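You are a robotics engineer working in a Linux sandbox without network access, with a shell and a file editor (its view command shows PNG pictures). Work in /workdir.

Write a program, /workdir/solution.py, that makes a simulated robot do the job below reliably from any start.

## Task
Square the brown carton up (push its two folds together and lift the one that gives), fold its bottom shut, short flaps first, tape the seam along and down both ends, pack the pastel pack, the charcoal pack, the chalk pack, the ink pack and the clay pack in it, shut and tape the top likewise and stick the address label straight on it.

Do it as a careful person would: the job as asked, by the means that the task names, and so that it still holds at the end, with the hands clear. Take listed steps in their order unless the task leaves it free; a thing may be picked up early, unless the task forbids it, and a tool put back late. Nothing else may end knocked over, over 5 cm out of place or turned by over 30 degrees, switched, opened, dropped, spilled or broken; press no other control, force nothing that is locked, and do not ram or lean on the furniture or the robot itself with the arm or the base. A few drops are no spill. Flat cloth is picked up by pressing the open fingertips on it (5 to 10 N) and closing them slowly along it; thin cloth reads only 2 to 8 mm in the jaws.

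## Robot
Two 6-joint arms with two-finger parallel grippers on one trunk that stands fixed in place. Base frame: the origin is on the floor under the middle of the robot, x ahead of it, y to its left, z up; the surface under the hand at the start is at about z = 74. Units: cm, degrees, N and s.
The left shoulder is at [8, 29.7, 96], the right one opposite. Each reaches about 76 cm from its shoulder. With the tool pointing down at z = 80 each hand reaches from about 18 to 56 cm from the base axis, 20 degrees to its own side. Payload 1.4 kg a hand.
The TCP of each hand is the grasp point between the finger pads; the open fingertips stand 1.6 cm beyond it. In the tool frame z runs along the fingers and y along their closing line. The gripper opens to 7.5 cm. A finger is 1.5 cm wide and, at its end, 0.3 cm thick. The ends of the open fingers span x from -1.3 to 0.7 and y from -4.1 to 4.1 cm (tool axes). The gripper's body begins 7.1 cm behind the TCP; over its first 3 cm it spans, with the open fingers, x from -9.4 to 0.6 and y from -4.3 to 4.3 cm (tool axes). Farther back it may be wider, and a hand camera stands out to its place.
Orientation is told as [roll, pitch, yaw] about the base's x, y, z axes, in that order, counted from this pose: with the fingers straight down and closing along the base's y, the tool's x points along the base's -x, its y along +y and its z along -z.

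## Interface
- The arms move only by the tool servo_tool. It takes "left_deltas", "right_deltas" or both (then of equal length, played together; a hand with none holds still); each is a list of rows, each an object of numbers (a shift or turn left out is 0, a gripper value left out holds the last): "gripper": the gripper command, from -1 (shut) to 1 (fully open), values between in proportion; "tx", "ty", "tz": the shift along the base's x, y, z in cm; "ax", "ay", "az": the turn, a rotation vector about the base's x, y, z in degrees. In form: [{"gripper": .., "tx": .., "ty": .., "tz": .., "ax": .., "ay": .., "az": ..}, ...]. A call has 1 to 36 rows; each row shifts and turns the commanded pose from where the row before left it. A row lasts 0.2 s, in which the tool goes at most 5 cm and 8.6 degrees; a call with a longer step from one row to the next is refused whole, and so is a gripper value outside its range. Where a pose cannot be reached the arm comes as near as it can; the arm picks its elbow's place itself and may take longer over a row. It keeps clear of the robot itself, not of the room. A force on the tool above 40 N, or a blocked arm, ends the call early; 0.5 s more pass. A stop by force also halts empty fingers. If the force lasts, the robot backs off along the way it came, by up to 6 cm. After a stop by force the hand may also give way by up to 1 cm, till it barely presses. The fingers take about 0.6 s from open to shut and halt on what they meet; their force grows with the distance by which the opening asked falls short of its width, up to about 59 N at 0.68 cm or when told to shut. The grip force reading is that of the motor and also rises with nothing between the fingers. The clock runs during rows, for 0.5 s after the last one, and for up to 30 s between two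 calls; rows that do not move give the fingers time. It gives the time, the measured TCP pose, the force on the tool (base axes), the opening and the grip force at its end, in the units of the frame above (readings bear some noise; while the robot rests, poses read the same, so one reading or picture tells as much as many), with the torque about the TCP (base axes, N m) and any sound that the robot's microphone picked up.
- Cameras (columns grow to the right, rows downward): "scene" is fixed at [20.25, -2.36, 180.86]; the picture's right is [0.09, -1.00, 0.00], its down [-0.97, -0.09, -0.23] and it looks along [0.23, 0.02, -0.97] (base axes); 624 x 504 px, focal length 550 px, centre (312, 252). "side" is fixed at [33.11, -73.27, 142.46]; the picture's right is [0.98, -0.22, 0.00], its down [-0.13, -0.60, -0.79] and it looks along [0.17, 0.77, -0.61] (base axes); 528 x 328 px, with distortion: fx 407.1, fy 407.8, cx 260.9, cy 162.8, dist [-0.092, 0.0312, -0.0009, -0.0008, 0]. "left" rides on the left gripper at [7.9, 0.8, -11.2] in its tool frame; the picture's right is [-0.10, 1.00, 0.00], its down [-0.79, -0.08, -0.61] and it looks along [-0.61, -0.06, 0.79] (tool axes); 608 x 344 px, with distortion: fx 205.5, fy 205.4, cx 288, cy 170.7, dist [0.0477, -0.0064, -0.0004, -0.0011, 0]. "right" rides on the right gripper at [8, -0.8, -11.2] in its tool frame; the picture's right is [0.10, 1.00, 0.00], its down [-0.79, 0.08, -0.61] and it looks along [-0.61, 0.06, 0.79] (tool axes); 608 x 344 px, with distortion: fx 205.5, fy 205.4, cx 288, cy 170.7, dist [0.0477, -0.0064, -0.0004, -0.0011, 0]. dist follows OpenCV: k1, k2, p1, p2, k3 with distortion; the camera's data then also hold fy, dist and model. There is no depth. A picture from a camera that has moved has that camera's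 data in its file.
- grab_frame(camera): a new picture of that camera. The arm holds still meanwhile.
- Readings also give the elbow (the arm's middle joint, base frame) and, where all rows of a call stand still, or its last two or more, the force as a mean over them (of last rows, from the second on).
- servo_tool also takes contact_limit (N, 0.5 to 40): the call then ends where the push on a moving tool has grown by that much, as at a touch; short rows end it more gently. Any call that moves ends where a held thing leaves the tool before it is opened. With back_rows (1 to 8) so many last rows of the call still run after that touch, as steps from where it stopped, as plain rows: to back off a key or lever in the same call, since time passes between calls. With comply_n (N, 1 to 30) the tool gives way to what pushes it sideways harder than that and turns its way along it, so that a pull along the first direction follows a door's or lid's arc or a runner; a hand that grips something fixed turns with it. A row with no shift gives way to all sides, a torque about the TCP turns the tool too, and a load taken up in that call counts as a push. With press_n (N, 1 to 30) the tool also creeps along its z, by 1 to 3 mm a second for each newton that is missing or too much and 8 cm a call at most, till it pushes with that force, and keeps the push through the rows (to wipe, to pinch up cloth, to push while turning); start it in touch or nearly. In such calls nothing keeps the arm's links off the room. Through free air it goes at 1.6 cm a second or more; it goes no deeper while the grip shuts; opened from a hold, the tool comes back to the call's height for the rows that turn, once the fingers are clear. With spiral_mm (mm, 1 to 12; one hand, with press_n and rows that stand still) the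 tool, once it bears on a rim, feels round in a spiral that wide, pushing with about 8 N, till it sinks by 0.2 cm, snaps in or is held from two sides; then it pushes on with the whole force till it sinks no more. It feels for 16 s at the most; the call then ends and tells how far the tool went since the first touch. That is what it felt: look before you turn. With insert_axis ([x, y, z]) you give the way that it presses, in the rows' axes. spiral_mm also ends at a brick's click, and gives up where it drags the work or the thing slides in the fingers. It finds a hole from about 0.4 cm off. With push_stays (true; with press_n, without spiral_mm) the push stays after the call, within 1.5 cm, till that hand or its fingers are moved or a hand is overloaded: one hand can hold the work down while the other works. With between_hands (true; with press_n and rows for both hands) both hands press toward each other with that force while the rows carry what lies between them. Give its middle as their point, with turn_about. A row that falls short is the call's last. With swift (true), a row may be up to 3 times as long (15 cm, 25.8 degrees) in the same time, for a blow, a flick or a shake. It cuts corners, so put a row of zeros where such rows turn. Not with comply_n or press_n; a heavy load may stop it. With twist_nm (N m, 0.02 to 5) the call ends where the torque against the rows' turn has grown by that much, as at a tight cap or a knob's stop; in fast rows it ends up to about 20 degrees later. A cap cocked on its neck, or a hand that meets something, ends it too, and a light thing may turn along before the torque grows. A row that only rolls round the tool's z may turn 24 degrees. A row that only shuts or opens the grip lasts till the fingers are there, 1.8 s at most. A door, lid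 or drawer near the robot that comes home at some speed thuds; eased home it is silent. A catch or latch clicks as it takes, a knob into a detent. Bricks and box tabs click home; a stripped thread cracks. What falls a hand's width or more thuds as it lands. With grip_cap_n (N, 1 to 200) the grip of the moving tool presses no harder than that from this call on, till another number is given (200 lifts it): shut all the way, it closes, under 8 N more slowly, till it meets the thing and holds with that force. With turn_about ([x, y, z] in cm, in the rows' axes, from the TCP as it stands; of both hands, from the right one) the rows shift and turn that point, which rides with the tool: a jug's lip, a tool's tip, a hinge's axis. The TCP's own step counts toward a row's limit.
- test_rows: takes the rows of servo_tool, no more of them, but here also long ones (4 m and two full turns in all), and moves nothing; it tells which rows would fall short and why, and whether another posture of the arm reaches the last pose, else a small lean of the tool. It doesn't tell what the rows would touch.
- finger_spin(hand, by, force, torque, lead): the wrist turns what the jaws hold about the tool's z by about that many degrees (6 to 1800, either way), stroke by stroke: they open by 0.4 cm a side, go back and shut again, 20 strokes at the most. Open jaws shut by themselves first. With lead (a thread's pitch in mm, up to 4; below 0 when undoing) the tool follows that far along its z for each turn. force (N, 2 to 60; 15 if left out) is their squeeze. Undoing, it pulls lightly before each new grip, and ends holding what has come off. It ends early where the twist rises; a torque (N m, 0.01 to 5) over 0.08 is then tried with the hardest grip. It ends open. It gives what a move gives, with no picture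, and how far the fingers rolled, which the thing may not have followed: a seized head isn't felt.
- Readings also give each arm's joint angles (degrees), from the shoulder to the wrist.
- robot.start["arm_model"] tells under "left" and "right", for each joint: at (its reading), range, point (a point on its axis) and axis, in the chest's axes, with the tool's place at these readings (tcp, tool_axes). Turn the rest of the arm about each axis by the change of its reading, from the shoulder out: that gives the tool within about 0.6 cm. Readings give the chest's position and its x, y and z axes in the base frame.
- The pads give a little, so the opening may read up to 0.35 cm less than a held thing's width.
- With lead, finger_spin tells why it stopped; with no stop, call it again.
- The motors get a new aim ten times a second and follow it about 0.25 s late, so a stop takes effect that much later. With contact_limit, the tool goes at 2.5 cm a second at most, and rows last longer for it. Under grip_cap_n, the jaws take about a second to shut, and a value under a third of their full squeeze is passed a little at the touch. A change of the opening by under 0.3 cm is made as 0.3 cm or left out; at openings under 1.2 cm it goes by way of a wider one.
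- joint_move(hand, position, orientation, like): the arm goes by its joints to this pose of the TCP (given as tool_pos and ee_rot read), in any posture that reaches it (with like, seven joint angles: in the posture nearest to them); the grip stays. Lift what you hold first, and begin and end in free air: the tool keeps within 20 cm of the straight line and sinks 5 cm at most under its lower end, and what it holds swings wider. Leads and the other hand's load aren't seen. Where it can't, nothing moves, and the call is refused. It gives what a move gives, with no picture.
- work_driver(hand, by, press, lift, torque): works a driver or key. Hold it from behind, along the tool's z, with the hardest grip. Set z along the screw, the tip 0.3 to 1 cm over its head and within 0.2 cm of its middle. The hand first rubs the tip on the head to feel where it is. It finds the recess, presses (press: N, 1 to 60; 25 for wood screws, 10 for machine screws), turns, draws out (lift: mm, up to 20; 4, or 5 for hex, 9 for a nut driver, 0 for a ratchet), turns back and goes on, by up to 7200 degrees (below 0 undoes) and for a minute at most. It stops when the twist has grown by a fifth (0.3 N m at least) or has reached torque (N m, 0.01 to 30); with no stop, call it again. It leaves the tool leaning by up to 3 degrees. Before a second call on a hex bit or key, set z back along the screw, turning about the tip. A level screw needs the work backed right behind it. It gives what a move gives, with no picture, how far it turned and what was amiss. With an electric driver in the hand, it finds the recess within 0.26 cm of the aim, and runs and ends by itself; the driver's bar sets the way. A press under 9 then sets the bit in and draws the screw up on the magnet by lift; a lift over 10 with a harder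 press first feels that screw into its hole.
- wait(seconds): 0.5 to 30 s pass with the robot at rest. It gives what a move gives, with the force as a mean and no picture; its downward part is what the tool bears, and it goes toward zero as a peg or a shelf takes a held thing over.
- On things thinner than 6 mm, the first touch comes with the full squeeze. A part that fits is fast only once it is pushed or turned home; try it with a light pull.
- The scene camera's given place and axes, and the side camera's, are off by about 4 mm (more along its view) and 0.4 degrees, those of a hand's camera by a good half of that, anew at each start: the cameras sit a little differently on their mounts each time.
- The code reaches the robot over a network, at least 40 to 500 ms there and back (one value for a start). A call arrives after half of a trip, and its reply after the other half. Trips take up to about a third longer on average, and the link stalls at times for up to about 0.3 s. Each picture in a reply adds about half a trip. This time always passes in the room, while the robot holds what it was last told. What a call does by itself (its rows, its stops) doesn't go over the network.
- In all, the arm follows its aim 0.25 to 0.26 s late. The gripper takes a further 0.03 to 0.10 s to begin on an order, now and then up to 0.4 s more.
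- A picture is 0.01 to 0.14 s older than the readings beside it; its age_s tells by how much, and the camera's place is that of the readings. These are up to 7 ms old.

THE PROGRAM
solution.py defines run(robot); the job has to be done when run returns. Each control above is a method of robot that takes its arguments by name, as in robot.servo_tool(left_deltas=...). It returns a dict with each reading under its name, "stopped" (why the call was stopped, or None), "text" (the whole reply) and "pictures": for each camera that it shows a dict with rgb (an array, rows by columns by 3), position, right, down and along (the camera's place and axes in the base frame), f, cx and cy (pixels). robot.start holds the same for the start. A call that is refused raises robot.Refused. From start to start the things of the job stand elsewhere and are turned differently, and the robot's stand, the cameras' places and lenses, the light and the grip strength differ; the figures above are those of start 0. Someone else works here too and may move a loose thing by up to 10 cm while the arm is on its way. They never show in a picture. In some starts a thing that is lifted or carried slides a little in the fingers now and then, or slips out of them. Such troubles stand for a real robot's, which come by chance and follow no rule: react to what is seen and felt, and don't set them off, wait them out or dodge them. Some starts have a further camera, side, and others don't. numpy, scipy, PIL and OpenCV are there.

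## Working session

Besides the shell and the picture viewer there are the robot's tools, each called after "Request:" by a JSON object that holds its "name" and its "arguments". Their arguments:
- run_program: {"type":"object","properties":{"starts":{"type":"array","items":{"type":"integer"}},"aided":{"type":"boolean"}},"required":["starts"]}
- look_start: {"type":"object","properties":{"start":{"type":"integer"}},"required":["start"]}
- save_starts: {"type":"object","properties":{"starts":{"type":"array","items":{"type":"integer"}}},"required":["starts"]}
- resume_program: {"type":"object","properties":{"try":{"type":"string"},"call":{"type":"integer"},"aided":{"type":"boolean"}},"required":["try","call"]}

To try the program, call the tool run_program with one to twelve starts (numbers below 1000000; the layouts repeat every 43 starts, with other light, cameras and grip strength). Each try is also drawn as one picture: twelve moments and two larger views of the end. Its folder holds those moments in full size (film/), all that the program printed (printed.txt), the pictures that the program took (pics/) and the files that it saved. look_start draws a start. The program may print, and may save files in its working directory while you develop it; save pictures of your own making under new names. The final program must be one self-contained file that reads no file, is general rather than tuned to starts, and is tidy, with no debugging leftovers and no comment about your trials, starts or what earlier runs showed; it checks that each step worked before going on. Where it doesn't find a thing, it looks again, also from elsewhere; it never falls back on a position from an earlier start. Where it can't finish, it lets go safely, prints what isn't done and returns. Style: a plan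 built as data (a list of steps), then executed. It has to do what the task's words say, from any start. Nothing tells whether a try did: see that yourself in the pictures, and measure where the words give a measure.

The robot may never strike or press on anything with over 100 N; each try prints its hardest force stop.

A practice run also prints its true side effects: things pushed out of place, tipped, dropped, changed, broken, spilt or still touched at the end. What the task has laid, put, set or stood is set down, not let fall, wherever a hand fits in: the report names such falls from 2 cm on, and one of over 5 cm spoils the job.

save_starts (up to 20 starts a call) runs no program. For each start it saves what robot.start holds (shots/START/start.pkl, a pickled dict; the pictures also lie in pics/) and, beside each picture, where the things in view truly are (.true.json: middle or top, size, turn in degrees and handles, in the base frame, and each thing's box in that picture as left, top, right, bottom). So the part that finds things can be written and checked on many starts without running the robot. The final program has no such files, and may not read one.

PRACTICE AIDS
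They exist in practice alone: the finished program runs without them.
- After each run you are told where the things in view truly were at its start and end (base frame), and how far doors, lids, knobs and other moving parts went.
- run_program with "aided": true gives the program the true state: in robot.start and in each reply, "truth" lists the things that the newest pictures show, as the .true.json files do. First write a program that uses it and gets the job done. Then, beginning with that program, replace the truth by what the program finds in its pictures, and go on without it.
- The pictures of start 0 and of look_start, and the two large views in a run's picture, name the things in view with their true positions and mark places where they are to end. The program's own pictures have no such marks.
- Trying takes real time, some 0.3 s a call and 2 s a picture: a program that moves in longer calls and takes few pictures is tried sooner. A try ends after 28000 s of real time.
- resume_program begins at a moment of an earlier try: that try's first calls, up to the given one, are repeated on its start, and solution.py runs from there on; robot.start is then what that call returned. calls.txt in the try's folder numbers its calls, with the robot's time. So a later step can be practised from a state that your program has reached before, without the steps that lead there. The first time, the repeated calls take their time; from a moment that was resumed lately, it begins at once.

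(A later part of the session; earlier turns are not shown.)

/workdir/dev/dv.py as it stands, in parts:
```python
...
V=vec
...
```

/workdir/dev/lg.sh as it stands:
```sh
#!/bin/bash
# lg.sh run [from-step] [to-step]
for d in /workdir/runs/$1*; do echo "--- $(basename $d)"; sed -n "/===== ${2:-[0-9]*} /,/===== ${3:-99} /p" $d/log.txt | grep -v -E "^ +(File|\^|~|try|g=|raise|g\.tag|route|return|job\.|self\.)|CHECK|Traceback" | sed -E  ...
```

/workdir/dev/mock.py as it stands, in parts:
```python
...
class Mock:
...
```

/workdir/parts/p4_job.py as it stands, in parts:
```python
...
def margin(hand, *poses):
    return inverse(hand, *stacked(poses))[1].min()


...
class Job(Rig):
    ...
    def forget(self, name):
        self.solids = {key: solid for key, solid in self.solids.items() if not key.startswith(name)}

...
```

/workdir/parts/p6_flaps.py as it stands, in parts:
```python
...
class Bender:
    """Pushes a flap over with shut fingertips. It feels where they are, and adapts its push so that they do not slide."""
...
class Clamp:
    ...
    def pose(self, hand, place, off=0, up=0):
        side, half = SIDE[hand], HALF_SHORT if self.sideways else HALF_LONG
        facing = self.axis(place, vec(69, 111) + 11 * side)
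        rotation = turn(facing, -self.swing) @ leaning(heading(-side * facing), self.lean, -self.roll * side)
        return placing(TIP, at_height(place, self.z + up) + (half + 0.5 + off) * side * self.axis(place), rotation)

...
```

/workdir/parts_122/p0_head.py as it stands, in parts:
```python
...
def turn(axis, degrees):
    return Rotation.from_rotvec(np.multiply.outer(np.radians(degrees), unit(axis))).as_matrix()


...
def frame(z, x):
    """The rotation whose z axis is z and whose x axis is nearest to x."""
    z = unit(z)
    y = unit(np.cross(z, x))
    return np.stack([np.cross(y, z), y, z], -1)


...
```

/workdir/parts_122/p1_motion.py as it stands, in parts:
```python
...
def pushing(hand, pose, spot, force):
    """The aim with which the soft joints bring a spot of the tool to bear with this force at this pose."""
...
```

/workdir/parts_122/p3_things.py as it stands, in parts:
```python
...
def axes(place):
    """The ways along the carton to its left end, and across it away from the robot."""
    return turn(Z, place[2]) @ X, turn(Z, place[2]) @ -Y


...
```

```bash
cd /workdir/dev; sed -i 's#for d in /workdir/runs/$1\*; do#for d in $(ls -d /workdir/runs/$1 /workdir/runs/$1_* 2>/dev/null); do#' lg.sh; export OMP_NUM_THREADS=1; cat > t6.py <<'E'
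import dv
from mock import *
m=Mock(1); g=dv.Job(m); g.forget('things'); g.front=20
def comp(h,pose,spot,A):
    C=np.array([(lambda p:p[0]+p[1]@spot)(pushing(h,pose,spot,a*0.5))-(pose[0]+pose[1]@spot) for a in A])*2
    return C@np.array(A).T
for crease,yaw in((BOTTOM_UP,108),(UPRIGHT,92),(BOTTOM_UP,130),(BOTTOM_UP,150),(UPRIGHT,150)):
  g.crease=crease; g.places['carton']=V(40,0,yaw,90)
  for lean,sw in((53,-5),(65,-5),(75,-5),(85,-5)):
    dv.along_crease=lambda job,hand: (lambda end: turn(end,sw)@frame(-sin(lean)*end-cos(lean)*Z,end))(axes(job.places['carton'])[0])
    b=dv.Bender(g,'far'); A=[-b.out,Z,b.edge]
    s=''
    for a,F in((23,8.3),(35,8.6),(45,9),(54,10.9),(63,9.8),(90,7)):
        p=b.aim(a,F); s+=' %d:%s'%(a,((p[0]+p[1]@FACE-b.hinge)@np.array(A).T).round(1)[:2])
    print(crease,yaw,lean,'m',round(margin(b.hand,*b.way()[1])),comp(b.hand,b.aim(45),FACE,A).round(2)[[0,0,1],[0,1,1]],s)
E
python3 t6.py; cd ..; for s in 22 13 4 16; do grep -E "\] (far|near) " runs/123_start$s/log.txt | awk '{printf "%s %s>%s r%s F%s | ", substr($3,1,1),$4,$5,$6,$8} END{print ""}'; done
```

```text
91.3 108 53 m 25 [ 0.69 -0.21  0.68]  23:[8.4 2.1] 35:[9.3 0.6] 45:[ 9.8 -0.9] 54:[11.  -2.8] 63:[ 9.8 -3.4] 90:[ 6.6 -4. ]
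91.3 108 65 m 36 [ 0.67 -0.21  0.75]  23:[8.2 1.9] 35:[9.2 0.2] 45:[ 9.7 -1.4] 54:[10.9 -3.5] 63:[ 9.8 -4. ] 90:[ 6.6 -4.5]
91.3 108 75 m 36 [ 0.65 -0.19  0.77]  23:[8.  1.9] 35:[9.  0.2] 45:[ 9.5 -1.4] 54:[10.7 -3.7] 63:[ 9.6 -4.2] 90:[ 6.5 -4.7]
91.3 108 85 m 27 [ 0.62 -0.17  0.74]  23:[7.7 2.1] 35:[8.7 0.3] 45:[ 9.2 -1.2] 54:[10.3 -3.4] 63:[ 9.3 -4. ] 90:[ 6.3 -4.5]
83.9 92 53 m 20 [ 0.73 -0.25  0.58]  23:[8.8 2.3] 35:[9.9 0.8] 45:[10.4 -0.5] 54:[11.8 -2.2] 63:[10.5 -2.7] 90:[ 6.9 -3.3]
83.9 92 65 m 27 [ 0.68 -0.22  0.61]  23:[8.3 2.3] 35:[9.4 0.8] 45:[ 9.9 -0.6] 54:[11.2 -2.5] 63:[10.1 -3. ] 90:[ 6.7 -3.6]
83.9 92 75 m 22 [ 0.64 -0.18  0.59]  23:[7.9 2.6] 35:[8.9 1. ] 45:[ 9.4 -0.4] 54:[10.6 -2.2] 63:[ 9.5 -2.8] 90:[ 6.4 -3.6]
83.9 92 85 m 15 [ 0.61 -0.16  0.53]  23:[7.6 2.8] 35:[8.5 1.4] 45:[9.1 0.1] 54:[10.1 -1.6] 63:[ 9.1 -2.2] 90:[ 6.2 -3.1]
91.3 130 53 m 40 [ 0.62 -0.11  0.76]  23:[7.5 2.3] 35:[8.2 0.6] 45:[ 8.5 -1. ] 54:[ 9.2 -3.1] 63:[ 8.2 -3.7] 90:[ 5.6 -4.5]
91.3 130 65 m 40 [ 0.62 -0.12  0.9 ]  23:[7.6 1.8] 35:[ 8.3 -0.2] 45:[ 8.6 -1.9] 54:[ 9.4 -4.4] 63:[ 8.4 -4.9] 90:[ 5.7 -5.4]
91.3 130 75 m 31 [ 0.62 -0.12  0.98]  23:[7.5 1.5] 35:[ 8.3 -0.6] 45:[ 8.6 -2.5] 54:[ 9.4 -5.1] 63:[ 8.4 -5.7] 90:[ 5.7 -6. ]
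91.3 130 85 m 19 [ 0.62 -0.1   1.01]  23:[7.5 1.4] 35:[ 8.2 -0.7] 45:[ 8.6 -2.7] 54:[ 9.4 -5.5] 63:[ 8.4 -6. ] 90:[ 5.6 -6.3]
91.3 150 53 m 49 [0.6  0.05 0.73]  23:[6.8 3.3] 35:[7.2 1.5] 45:[ 7.2 -0.1] 54:[ 7.4 -2.3] 63:[ 6.4 -3. ] 90:[ 4.2 -4.3]
91.3 150 65 m 38 [0.6  0.06 0.88]  23:[6.7 2.8] 35:[7.1 0.8] 45:[ 7.1 -1. ] 54:[ 7.2 -3.5] 63:[ 6.2 -4.3] 90:[ 4.  -5.2]
91.3 150 75 m 28 [0.6  0.06 0.98]  23:[6.7 2.5] 35:[7.1 0.3] 45:[ 7.1 -1.7] 54:[ 7.2 -4.4] 63:[ 6.2 -5.1] 90:[ 4.  -5.9]
91.3 150 85 m 18 [0.6  0.05 1.03]  23:[6.7 2.2] 35:[ 7.1 -0.1] 45:[ 7.1 -2.1] 54:[ 7.2 -5. ] 63:[ 6.2 -5.6] 90:[ 4.  -6.2]
83.9 150 53 m 43 [0.61 0.06 0.69]  23:[6.8 3.5] 35:[7.2 1.8] 45:[7.2 0.2] 54:[ 7.3 -1.9] 63:[ 6.3 -2.7] 90:[ 4.1 -4. ]
83.9 150 65 m 31 [0.61 0.07 0.83]  23:[6.7 3.1] 35:[7.1 1.1] 45:[ 7.1 -0.6] 54:[ 7.2 -3. ] 63:[ 6.2 -3.7] 90:[ 4.  -4.8]
83.9 150 75 m 20 [0.6  0.07 0.91]  23:[6.7 2.8] 35:[7.1 0.7] 45:[ 7.  -1.2] 54:[ 7.1 -3.7] 63:[ 6.1 -4.4] 90:[ 4.  -5.4]
83.9 150 85 m 1 [0.6  0.06 0.94]  23:[6.7 2.5] 35:[7.1 0.4] 45:[ 7.1 -1.5] 54:[ 7.2 -4.3] 63:[ 6.2 -4.9] 90:[ 4.  -5.7]
f 23>26 r5.3 F8.3 | f 36>35 r4.9 F8.3 | f 45>52 r4.8 F8.7 | f 62>73 r5.0 F8.3 | f 83>92 r6.8 F7.3 | n 23>21 r5.5 F8.3 | n 31>32 r5.4 F8.9 | n 42>46 r5.3 F9.1 | n 56>62 r5.3 F9.0 | n 72>72 r5.2 F8.7 | n 82>87 r5.0 F9.0 | n 94>95 r4.7 F8.8 | f 23>31 r5.2 F8.3 | f 41>51 r5.2 F7.7 | f 61>68 r5.2 F6.8 | f 78>72 r4.6 F6.4 | f 82>76 r4.6 F7.5 | f 86>86 r4.7 F8.5 | f 94>94 r4.7 F8.8 | n 23>21 r5.2 F8.3 | n 31>32 r5.2 F8.9 | n 42>45 r5.1 F9.1 | n 55>58 r5.0 F9.2 | n 68>75 r4.9 F9.2 | n 85>93 r4.9 F8.7 | 
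f 23>24 r5.0 F8.3 | f 34>36 r4.8 F8.5 | f 46>56 r4.8 F8.7 | f 66>79 r5.2 F7.8 | f 89>92 r5.7 F6.6 | n 23>21 r5.1 F8.3 | n 31>32 r5.0 F8.9 | n 42>43 r5.0 F9.1 | n 53>58 r4.9 F9.3 | n 68>74 r5.0 F9.2 | n 84>89 r5.5 F8.8 | f 23>30 r4.8 F8.3 | f 40>43 r4.7 F7.9 | f 53>58 r4.8 F7.9 | f 68>67 r4.7 F7.5 | f 77>75 r4.7 F8.1 | f 85>90 r5.2 F8.7 | n 23>18 r4.9 F8.3 | n 28>31 r4.8 F9.2 | n 41>44 r4.7 F9.3 | n 54>59 r4.6 F9.2 | n 69>79 r5.1 F9.1 | n 89>91 r5.6 F8.2 | 
f 23>28 r5.3 F8.3 | f 38>36 r5.0 F8.1 | f 46>51 r5.1 F8.7 | f 61>69 r5.2 F8.4 | f 79>82 r5.2 F7.9 | f 92>91 r4.7 F7.8 | n 23>21 r5.4 F8.3 | n 31>31 r5.4 F8.9 | n 41>44 r5.3 F9.2 | n 54>61 r5.2 F9.2 | n 71>73 r5.4 F8.8 | n 83>88 r5.3 F8.9 | 
f 23>27 r5.3 F8.3 | f 37>39 r4.9 F8.1 | f 49>57 r4.9 F8.3 | f 67>79 r5.3 F7.7 | f 89>95 r5.6 F6.6 | n 23>25 r5.3 F8.3 | n 35>39 r5.2 F8.4 | n 49>52 r5.1 F8.3 | n 62>65 r5.0 F8.3 | n 75>79 r5.6 F8.3 | n 89>90 r5.2 F8.1 | 
```

```bash
cd /workdir; for s in 7 22 13 16; do W=165 dev/lg.sh 123_start$s 5 6 | grep -v -E "seek (pastel|charcoal|chalk|ink|clay)|^Could not let" | head -${N:-34}; done
```

```text
--- 123_start7
===== 5 square the carton up
[55 t112] seek flat [38.5 -1.6 85. ] err [-0.1 0.4 -1. ]
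[55 t112] flat goal [38.5 -1.6 85. ] [38.5 -1.6 85. ] [0. 0.] [0. 0.] 
[58 t120] seek flat [38.5 -1.2 85.3] err [-0. 0.8 -0.7]
[60 t126] touch 0 0.0 [[40.6 18.6 73.9], [36.9 -21.1 73.6]] [1.8 1.1 4.6] [0.1 -0.4 4.5] 
[62 t130] height 0.2 
[67 t138] gaps 17 [36.7 37. 36.9 36.8 35.4] | c [38.6 -0.8 80.2] yaw 88 shear 33 
[75 t153] straddled 0.1 | c [39. -1.7 75.2] yaw 87 shear 6 
[77 t157] height 0.2 
[82 t166] gaps 17 [36.5 35.9 35.8 35.6 35.5] | c [38.8 -2.3 80.2] yaw 87 shear 34 
[84 t168] opening 50 [0. -1.3 -0.1] [0. 0.4 0.1] | c [38.9 -2.3 83.4] yaw 88 shear 54 
[86 t170] opening 65 [-0.5 -2. -0.4] [0. 1. 0.4] | c [39.2 -0.8 85.5] yaw 89 shear 74 
[88 t173] opening 74 [-0.3 -1.1 -0.2] [0. 1.3 0.5] | c [39.7 1.2 86.7] yaw 91 
[90 t175] opening 82 [-0.3 -0.4 0. ] [0. 1.5 0.5] | c [40.2 3.2 87.1] yaw 90 shear 98 
[92 t177] opening 88 [0.1 0.2 0.4] [0. 1.4 0.3] | c [40.4 2.8 87.4] yaw 91 shear 104 
[97 t187] leant [0.3 0.4 17.4] | c [40.4 -1.8 82.2] yaw 93 shear 135 
 !! [98] stopped in row 6 (left hand): the force on the tool passed its limit at 68 N (the readings are from after the 
[98] l t190.6 p[39.7 -7.2 87.7] e[0.3 -5.5 -2.2] r[-7. -2. -0.] m25 F[-0.8 2. 3.4] w3.51
[98] r t190.6 p[11.5 -47.3 98.7] e[0.5 -0.3 -0.3] r[-0. -1. -0.] m9 F[0.6 0.3 -0.1] w0.0
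TROUBLE [98] Failed square:243 > set_creases:221 > line:244 > follow:241 > play:216
Could not square the carton up: the move was stopped: stopped in row 6 (left hand): the force on the tool passed its limit at 68 N (the readings are from after the s
===== 5 square the carton up
[103 t199] seek flat None 
[104 t199] seek flat None 
[105 t199] seek flat [37.2 7.9 92.9] err [-1.1 0.1 1.9]
[105 t199] flat goal [37.2 7.9 92.9] [42. 1. 91.] [3.1 0. ] [0. 0.] 
[108 t210] seek flat [53.6 5.7 158.3] err [-4.5 -5.2 -51.7]
[109 t210] seek flat [53.3 1.8 20.1] err [-4.8 -9.1 -9.9]
[109 t210] flat goal [53.3 1.8 20.1] [42. 1. 91.] [34.3 0. ] [0. 0.] 
TROUBLE [109] Failed square:235 > slide_flat:74 > travel:302 > route:27 > route:279
Could not square the carton up: the left arm cannot reach [61. 12. 81.]
===== 5 square the carton up
[115 t224] seek flat [49.7 -0.2 121.4] err [-2.2 -7.4 -88.6]
--- 123_start22
===== 5 square the carton up
[66 t114] seek flat [35.7 -1.7 89.6] err [0.2 0.3 -0.4]
[66 t114] flat goal [35.7 -1.7 89.6] [35.7 -1.7 89.6] [0. 0.] [0. 0.] 
[69 t124] seek flat [35.7 -1.8 89.6] err [0.2 0.2 -0.4]
[71 t130] touch 0 0.0 [[36. 18.1 73.9], [35.5 -21.7 73.6]] [0.3 2.9 5.2] [-0.5 -0.2 5.6] 
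[73 t134] height 0.1 
[78 t141] gaps 17 [36.8 37. 36.8 36.7 35.3] | c [35.4 -1.4 80. ] yaw 91 shear 32 
[86 t154] straddled 0.2 | c [36.2 -2.4 75.1] yaw 90 shear 6 
[88 t158] height 0.3 
[91 t163] gaps 11 [36.7 35.8 35.6] | c [36.1 -2.6 80.4] yaw 92 shear 34 
[93 t165] opening 50 [-0.3 -1.6 -0.1] [0. 0.5 0.1] | c [36.8 -2.8 83.2] yaw 91 shear 53 
[95 t167] opening 65 [-0.4 -2.3 -0.4] [0. 1.2 0.4] | c [38. -1. 85.4] yaw 90 shear 72 
[97 t168] opening 74 [-0.7 -1.9 -0.5] [0. 1.7 0.7] | c [38.6 0.8 86.4] yaw 90 
[99 t170] opening 82 [-0.5 -0.6 0.1] [0. 1.9 0.6] | c [39.2 3. 87.1] yaw 92 shear 99 
[101 t171] opening 88 [-0.2 0.5 0.5] [0. 1.8 0.3] | c [39.4 3.1 87.3] yaw 91 shear 105 
[106 t180] leant [0. 0.6 17. ] | c [38.9 -1.3 82.2] yaw 92 shear 135 
 !! [107] stopped in row 6 (left hand): the force on the tool passed its limit at 59 N (the readings are from after the 
[107] l t183.2 p[39.2 -6.8 87.3] e[0.1 -5.3 -2.6] r[-6. -1. -1.] m25 F[-0.3 1.8 2.6] w3.48
[107] r t183.2 p[11.7 -47.4 98.8] e[0.7 -0.4 -0.2] r[-0. -1. -0.] m9 F[0.4 0.5 -0.5] w0.0
TROUBLE [107] Failed square:243 > set_creases:221 > line:244 > follow:241 > play:216
Could not square the carton up: the move was stopped: stopped in row 6 (left hand): the force on the tool passed its limit at 59 N (the readings are from after the s
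===== 5 square the carton up
[112 t191] seek flat None 
[113 t191] seek flat None 
[114 t191] seek flat None 
[116 t196] seek flat [39. -6.6 87.6] err [1.9 -14.3 -1.4]
[116 t196] flat goal [39. -6.6 87.6] [39. -6.6 87.6] [0. 0.] [0. 0.] 
[119 t204] seek flat [38.2 8. 88. ] err [1. 0.3 -1. ]
[122 t208] seek flat [37.2 2.7 87.9] err [0.6 -6.7 -2.1]
[125 t211] seek flat [37.4 2.1 88.9] err [0.8 -7. -1.1]
[127 t217] touch 3 4.8 [[41.2 22. 73.9], [40.2 -17.9 73.6]] [0.5 2.9 6.5] [0.1 0.5 5.1] 
[132 t223] straddled 0.1 | c [36.6 1.6 81.8] yaw 90 
[134 t227] height 0.5 
--- 123_start13
===== 5 square the carton up
[57 t98] seek flat [40.3 -1.3 89.7] err [-0.2 0.7 -0.3]
[57 t98] flat goal [40.3 -1.3 89.7] [38. -1. 98.] [5.8 -3. ] [0.3 0. ] 
[60 t106] seek flat [40.3 -1.2 89.8] err [-0.2 0.8 -0.2]
[68 t120] seek flat [39.3 -0.8 97.6] err [-0.1 0.7 0.6]
[68 t120] flat goal [39.3 -0.8 97.6] [38. -1. 98.] [0.4 -1.5] [0. 0.] 
[71 t130] seek flat [39.3 -0.8 97.6] err [-0.1 0.6 0.6]
[73 t135] touch -1.5 0.4 [[35.1 18.8 73.9], [40.9 -20.8 73.8]] [-0.7 2. 6.8] [0.6 -0.7 6.4] 
[75 t138] height 0.1 
[80 t145] gaps 17 [36.9 37. 36.9 36.7 35.4] | c [38.8 -0.6 80. ] yaw 97 shear 32 
[88 t158] straddled 0.1 | c [39.3 -1.7 75.1] yaw 97 shear 6 
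[90 t162] height 0.2 
[93 t167] gaps 11 [36.6 35.8 35.6] | c [39.3 -1.8 80.5] yaw 98 shear 35 
[95 t168] opening 50 [0.1 -1.4 -0.3] [0. 0.4 0.2] | c [39.8 -2.1 83.1] yaw 96 shear 52 
[97 t170] opening 65 [0.1 -2.8 -0.4] [0. 1.3 0.5] | c [40.2 -1. 85.2] yaw 93 shear 70 
[99 t172] opening 74 [0.3 -0.6 0. ] [0. 1.5 0.5] | c [40.4 0.8 86.7] yaw 92 
[101 t173] opening 82 [0.3 -0. 0.2] [0. 1.5 0.3] | c [40.4 3. 87.2] yaw 91 shear 101 
[103 t174] opening 88 [0.3 0.3 0.1] [0. 1.4 0.3] | c [40.3 2.7 87. ] yaw 90 shear 102 
[108 t183] leant [0.5 -1. 18.4] | c [40.4 -4.8 82.7] yaw 91 shear 130 
[111 t206] bent [1.1 -6.3 14.4] | c [40.5 -7.8 81.5] yaw 92 shear 135 
TROUBLE [112] Failed square:243 > set_creases:228
Could not square the carton up: the carton got away while its creases were bent
===== 5 square the carton up
[117 t218] seek tube [39.1 -7.1 89.9 89.8] err [-0.4 0.8 -0.1] 
===== 6 stand it bottom up
--- 123_start16
===== 5 square the carton up
[57 t101] seek flat [49.8 -1.7 90.1] err [-0.7 0.3 0.1]
[57 t101] flat goal [49.8 -1.7 90.1] [46. -1. 98.] [8.1 3. ] [6.5 -1.5] 
[60 t109] seek flat [49.8 -1.4 90.1] err [-0.7 0.6 0.1]
[68 t123] seek flat [46.9 -0.2 98.4] err [-0.7 0.5 0.4]
[68 t123] flat goal [46.9 -0.2 98.4] [46. -1. 98.] [7.4 -1.5] [6.5 -1.5] 
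[71 t135] seek flat [47. -0.6 98.1] err [-0.6 0.1 0.1]
[73 t140] touch -1.5 7.5 [[43.4 18.7 74.8], [48.5 -20.6 73.7]] [-3.4 2.6 7.1] [1.9 0.4 5.4] 
[75 t144] height 0.3 
[77 t147] gaps 8 [32.3 26.8] | c [47.8 5.4 74.6] yaw 97 shear 2 
[82 t155] seek flat [47. 6. 97.] err [-0.8 0.7 -0. ]
[82 t155] flat goal [47. 6. 97.] [44. 5. 91.] [5.8 -1.5] [5.1 -1.5] 
[85 t160] seek flat [47.1 5.4 96.9] err [-0.7 0.1 -0.1]
[87 t165] touch -1.5 6.4 [[43.6 25.1 74.8], [48.4 -14.4 73.7]] [-2. 3.6 8.6] [0.7 1.3 5.4] 
[98 t179] height 0.8 
[100 t182] gaps 8 [31.8 25.7] | c [47.4 11.4 74.6] yaw 97 shear 2 
[105 t190] seek flat [46.7 12.1 96.8] err [-0.8 0.6 -0.2]
[105 t190] flat goal [46.7 12.1 96.8] [44. 5. 91.] [16.9 -3. ] [5.1 -1.5] 
[108 t199] seek flat [46.7 12. 96.7] err [-0.8 0.6 -0.3]
[116 t213] seek flat [43.9 5.5 91.1] err [-1.1 0.4 0.1]
[116 t213] flat goal [43.9 5.5 91.1] [44. 3. 91.] [2. 0.] [0. 0.] 
[119 t223] seek flat [44. 5.7 91.1] err [-1. 0.6 0.1]
[127 t237] seek flat [44.2 3.5 89.4] err [-1. 0.3 0.4]
[127 t237] flat goal [44.2 3.5 89.4] [44.2 3.5 89.4] [0. 0.] [0. 0.] 
[130 t247] seek flat [44.2 3.1 88.9] err [-0.9 -0.1 -0.1]
[132 t252] touch 0 0.0 [[45.2 23.2 73.6], [44. -16.7 73.8]] [-2.8 0.9 3.3] [2. 1.2 5.2] 
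[140 t263] height 0.8 
[142 t266] gaps 8 [31.3 24.6] | c [45.6 8.4 74.6] yaw 90 shear 2 
TROUBLE [146] Failed square:249
Could not square the carton up: neither fold gave
===== 5 square the carton up
[152 t284] seek flat [44.6 8.6 90. ] err [-1. 0.2 -0. ]
[152 t284] flat goal [44.6 8.6 90. ] [44. 3. 91.] [5.8 -3. ] [0. 0.] 
```

```bash
cd /workdir; W=150 dev/lg.sh 123_start16 11 12 | grep -v -E "seek (pastel|charcoal|chalk|ink|clay|gun)|^Could not let" | sed -E 's/ F \[.*//' | head -70; W=150 dev/lg.sh 123_start4 12 11 | grep -E "\] (left|right|tape) |====" | head -20
```

```text
--- 123_start16
===== 11 tape the bottom
[311 t567] seek carton [38.2 7.5 116.8 87.5] err [-0.7 0.3 -1.2] bb53 fb53 lb98 rb92
[314 t576] seek carton [38.3 7.5 117.1 86.9] err [-0.6 0.3 -0.9] bb53 fb53 lb98 rb92
[320 t585] seek carton [41.8 1.4 152.2 87.4] err [-0.7 0.6 -0.8] bb53 fb53 lb98 rb92
[320 t585] steer 52.4 False 10 [42. 0. 153.] [42. 0. 153.] [41.8 1.4 152.2] 
[322 t588] seek carton [41.9 1.4 152. 86.9] err [-0.7 0.6 -2. ] bb53 fb53 lb98 rb92
[334 t610] gun taken 2.2 | c [42.6 0.8 86.6] yaw 154 bb53 rb92
[336 t613] lifted | handle [0.3 -0.1 -0.4] centre-handle [9.3 1.7 0.3]
[337 t613] seek carton [41.9 1.4 152.1 86.8] err [-0.7 0.6 -1.9] bb53 rb92
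[339 t617] seek carton [41.7 1.5 152.7 88.1] err [-0.9 0.7 -1.3] bb53 fb53 lb98 rb92
[344 t622] seam [0.7 -0.1 -0.8] | c [42.6 0.8 86.6] yaw 154 bb61 fb58 lb98 rb92
[346 t624] seam [0.7 0.1 -1. ] | c [42.6 0.8 86.6] yaw 154 bb75 fb69 lb98 rb92
[348 t626] seam [0.7 0.1 -1.3] | c [42.6 0.8 86.6] yaw 154 fb86 lb98 rb92
[350 t627] seam [0.8 0. -1. ] | c [42.6 0.8 86.6] yaw 154 fb87 lb98 rb92
[352 t629] seam [0.7 -0.3 -0.9] | c [42.6 0.8 86.6] yaw 154 lb98 rb92
[354 t631] seam [0.6 -0.4 -1. ] | c [42.6 0.9 86.6] yaw 154 lb98 rb92
[355 t631] lid 100.0 2095 
[356 t631] seek carton [41.8 1.4 152.7 88.2] err [-0.9 0.5 -1.3] lb98 rb92
[360 t640] roller [-17. -2.5 70. ] [-16.1 -3.6 -0.5] 0 None | true [-15.4 -3.8 -1.5 72.7]
[363 t643] roller [-16. -5.6 70. ] [-14.6 -7.4 -1. ] 0.3 None | true [-14.2 -7.6 -1.9 73.2]
[366 t647] roller [-12.6 -5.6 70. 7. ] [-12.7 -7.8 -0.5] 0.8 None | true [-13. -7.9 -2.4 72.2]
[369 t649] roller [-12.7 -5.8 70. 6. 3. ] [-12.8 -7.5 -0.4] 0.8 None | true [-12.9 -7.1 -2. 71.9]
[372 t651] roller [-12.7 -4.6 70. 6. 3. ] [-12.7 -6.8 -0.1] 0.7 None | true [-12.8 -7.2 -1.8 72.2]
[375 t653] roller [-12.7 -3.4 70. 6. 3. ] [-12.5 -5.5 -0. ] 0.5 None | true [-12.6 -5.8 -1.8 72.2]
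[378 t655] roller [-12.7 -2.2 70. 6. 3. ] [-12.3 -4. -0. ] 0.3 None | true [-12.5 -4.3 -1.7 71.7]
 SOUND [379] heard: rip
[381 t657] roller [-12.7 -1. 70. 6. 3. ] [-12.4 -2.5 0.4] 0.2 None | true [-12.3 -2.8 -1. 71.2]
[384 t659] roller [-12.7 0.2 70. 3.5 3. ] [-12.6 -1.2 0.4] -0.1 None | true [-12.1 -1.5 -1. 71.2]
[387 t661] roller [-12.7 1.4 70. 3.5 3. ] [-12.4 0.6 0.8] -0.3 None | true [-11.8 0.6 -0.2 70.6]
[390 t663] roller [-12.7 2.6 70. 3.5 3. ] [-9.6 1.5 1. ] -0.7 None | true [-8.9 1.2 0.1 74.4]
 SOUND [391] heard: rip
[393 t667] roller [-10.5 1.2 68. 0. -5. ] [-9.8 1.1 0.4] -1.0 -0.4 | true [-9.3 1.2 -0.6 68.9]
[396 t669] roller [-8.5 1.2 66. 0.5 -5. ] [-8.3 1.1 -0.3] -1.0 0.1 | true [-7.9 1.1 -1.1 66.7]
 SOUND [397] heard: rip
[399 t671] roller [-6.5 1.2 66. 0.5 -5. ] [-6.9 1.2 -0.4] -0.6 0.4 | true [-6.6 1.2 -0.8 65. ]
 SOUND [400] heard: rip
[402 t673] roller [-4.5 1.2 66. 0.5 -5. ] [-5.1 1.2 -0.7] -0.3 0.9 | true [-4.9 1.2 -0.7 64.5]
 SOUND [405] heard: rip
[407 t681] roller [-1. 1.2 62. 0.5 -5. ] [-1.1 1.2 -2. ] 0.2 2.8 | true [-1.1 1.2 0. 60.4]
 SOUND [408] heard: rip
[410 t684] roller [2.5 1.2 55. 0.5 -5. ] [2.7 1.2 -0.1] 0.5 1.3 | true [2.8 1.1 0.5 54.6]
 SOUND [411] heard: rip
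[413 t688] roller [6. 1.2 48. 0.5 -5. ] [6.6 1.2 -0.1] 0.9 1.0 | true [6.7 1.1 0.5 48.3]
[418 t698] roller [7. 1.2 38. 0. -5. ] [6.9 1.1 0.2] 1.3 0.8 | true [7. 1.1 0.5 37.2]
 SOUND [419] heard: rip
[421 t699] roller [7.8 1.2 38. 0. -5. ] [7.4 1.1 0. ] 1.2 0.8 | true [7.5 1. 0.6 36.7]
[424 t701] roller [8.6 1.2 38. 0. -5. ] [8. 1.1 -0.2] 1.1 0.9 | true [8. 1.1 0.3 36.1]
[427 t703] roller [9.4 1.2 38. 0. -5. ] [8.5 1.1 -0.3] 1.1 0.8 | true [8.4 1.2 0.2 35.2]
 SOUND [428] heard: rip
[430 t705] roller [10.2 1.2 38. 0. -5. ] [9.3 1.1 -0.3] 1.2 0.9 | true [9.4 1. 0.4 35.3]
[433 t707] roller [11. 1.2 38. 0. -5. ] [10. 1.1 -0.2] 1.2 0.9 | true [9.9 1.1 0.3 34.7]
[436 t709] roller [11.8 1.2 38. 0. -5. ] [11.2 1. 0.3] 1.2 0.5 | true [13.5 -2.6 0.9 39.5]
[439 t711] roller [12.6 1.2 38. 0. -5. ] [14. -2.4 -0. ] 1.1 0.6 | true [14.3 -2.8 0.8 40. ]
[442 t713] roller [12.8 0.4 38. ] [13.4 -1.2 0.2] 0.9 0.6 | true [13.5 -1.3 0.9 37.3]
[445 t716] roller [12.1 -1. 38. -4. ] [12. -1.5 -0. ] 0.6 0.3 | true [12.6 -1.8 0.3 36.1]
 SOUND [446] heard: rip
[448 t718] roller [12.1 -1. 38. -9. ] [11.7 -1.6 0.1] 0.8 0.1 | true [12.7 -2. 0.6 36.7]
 SOUND [449] heard: rip
[451 t720] roller [12.1 -2.4 38. -10. ] [11. -2. -0.1] 0.7 -0.1 | true [12.7 -2.3 0.4 35.3]
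[454 t722] roller [12.1 -4.1 38. -10. ] [11.1 -3.5 0.1] 0.6 -0.1 | true [12.7 -3.7 0.4 35.3]
 SOUND [455] heard: rip
[457 t724] roller [12.1 -5.7 38. -10. ] [11.1 -4.8 0.1] 0.3 -0.2 | true [12.8 -5.2 0.4 36. ]
 SOUND [458] heard: snap
[460 t727] roller [12.1 -5.5 55. -7. ] [11.1 -5.9 -0.6] 0.1 0.6 | true [12.9 -6.4 0. 51.4]
[463 t730] roller [13.7 -5. 57. ] [13.2 -7. -2.6] -0.1 1.5 | true [14.4 -7.6 -1.2 55.7]
[464 t730] cut | c [43.3 0.6 86.6] yaw 155 lb98 rb92
[466 t734] anchor off | c [45.2 3.4 89. ] yaw 155 lb98 rb92
[468 t738] aside | c [28.3 29.2 85.9] yaw 5 lb98 rb92
[471 t740] roller [8.2 8. 45. ] [8.8 4.9 0.3] 1.2 0.2 | true [11.9 15.9 26.9 150.4]
===== 12 check the bottom's tape
[400 t756] left [35. 34. 34. 37. 37. 3. 1. 3. 4.] 
[402 t760] right [49. 49. 52. 60. 68. 68. 9. 7. 6.] 
[403 t760] tape [11.7 11.3 12.6 14.2 17. 18.5 18.2 17.2 14.9 11.6] 
===== 11 tape the bottom
===== 12 check the bottom's tape
[607 t1097] left [37. 37. 37. 37. 38. 1. 0. 2. 4.] 
[609 t1101] right [49. 47. 50. 59. 66. 66. 10. 8. 7.] 
[610 t1101] tape [15.8 14.8 13. 13.7 11.8 11.2 9.7 12.3 14.3 20.6] 
===== 11 tape the bottom
===== 12 check the bottom's tape
[837 t1464] left [37. 35. 36. 36. 36. 1. 1. 2. 4.] 
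[839 t1469] right [50. 48. 52. 61. 67. 66. 10. 9. 7.] 
[840 t1469] tape [11.7 9.6 11.8 13.1 16.7 16.5 17.4 16.1 14.3 10.4] 
```

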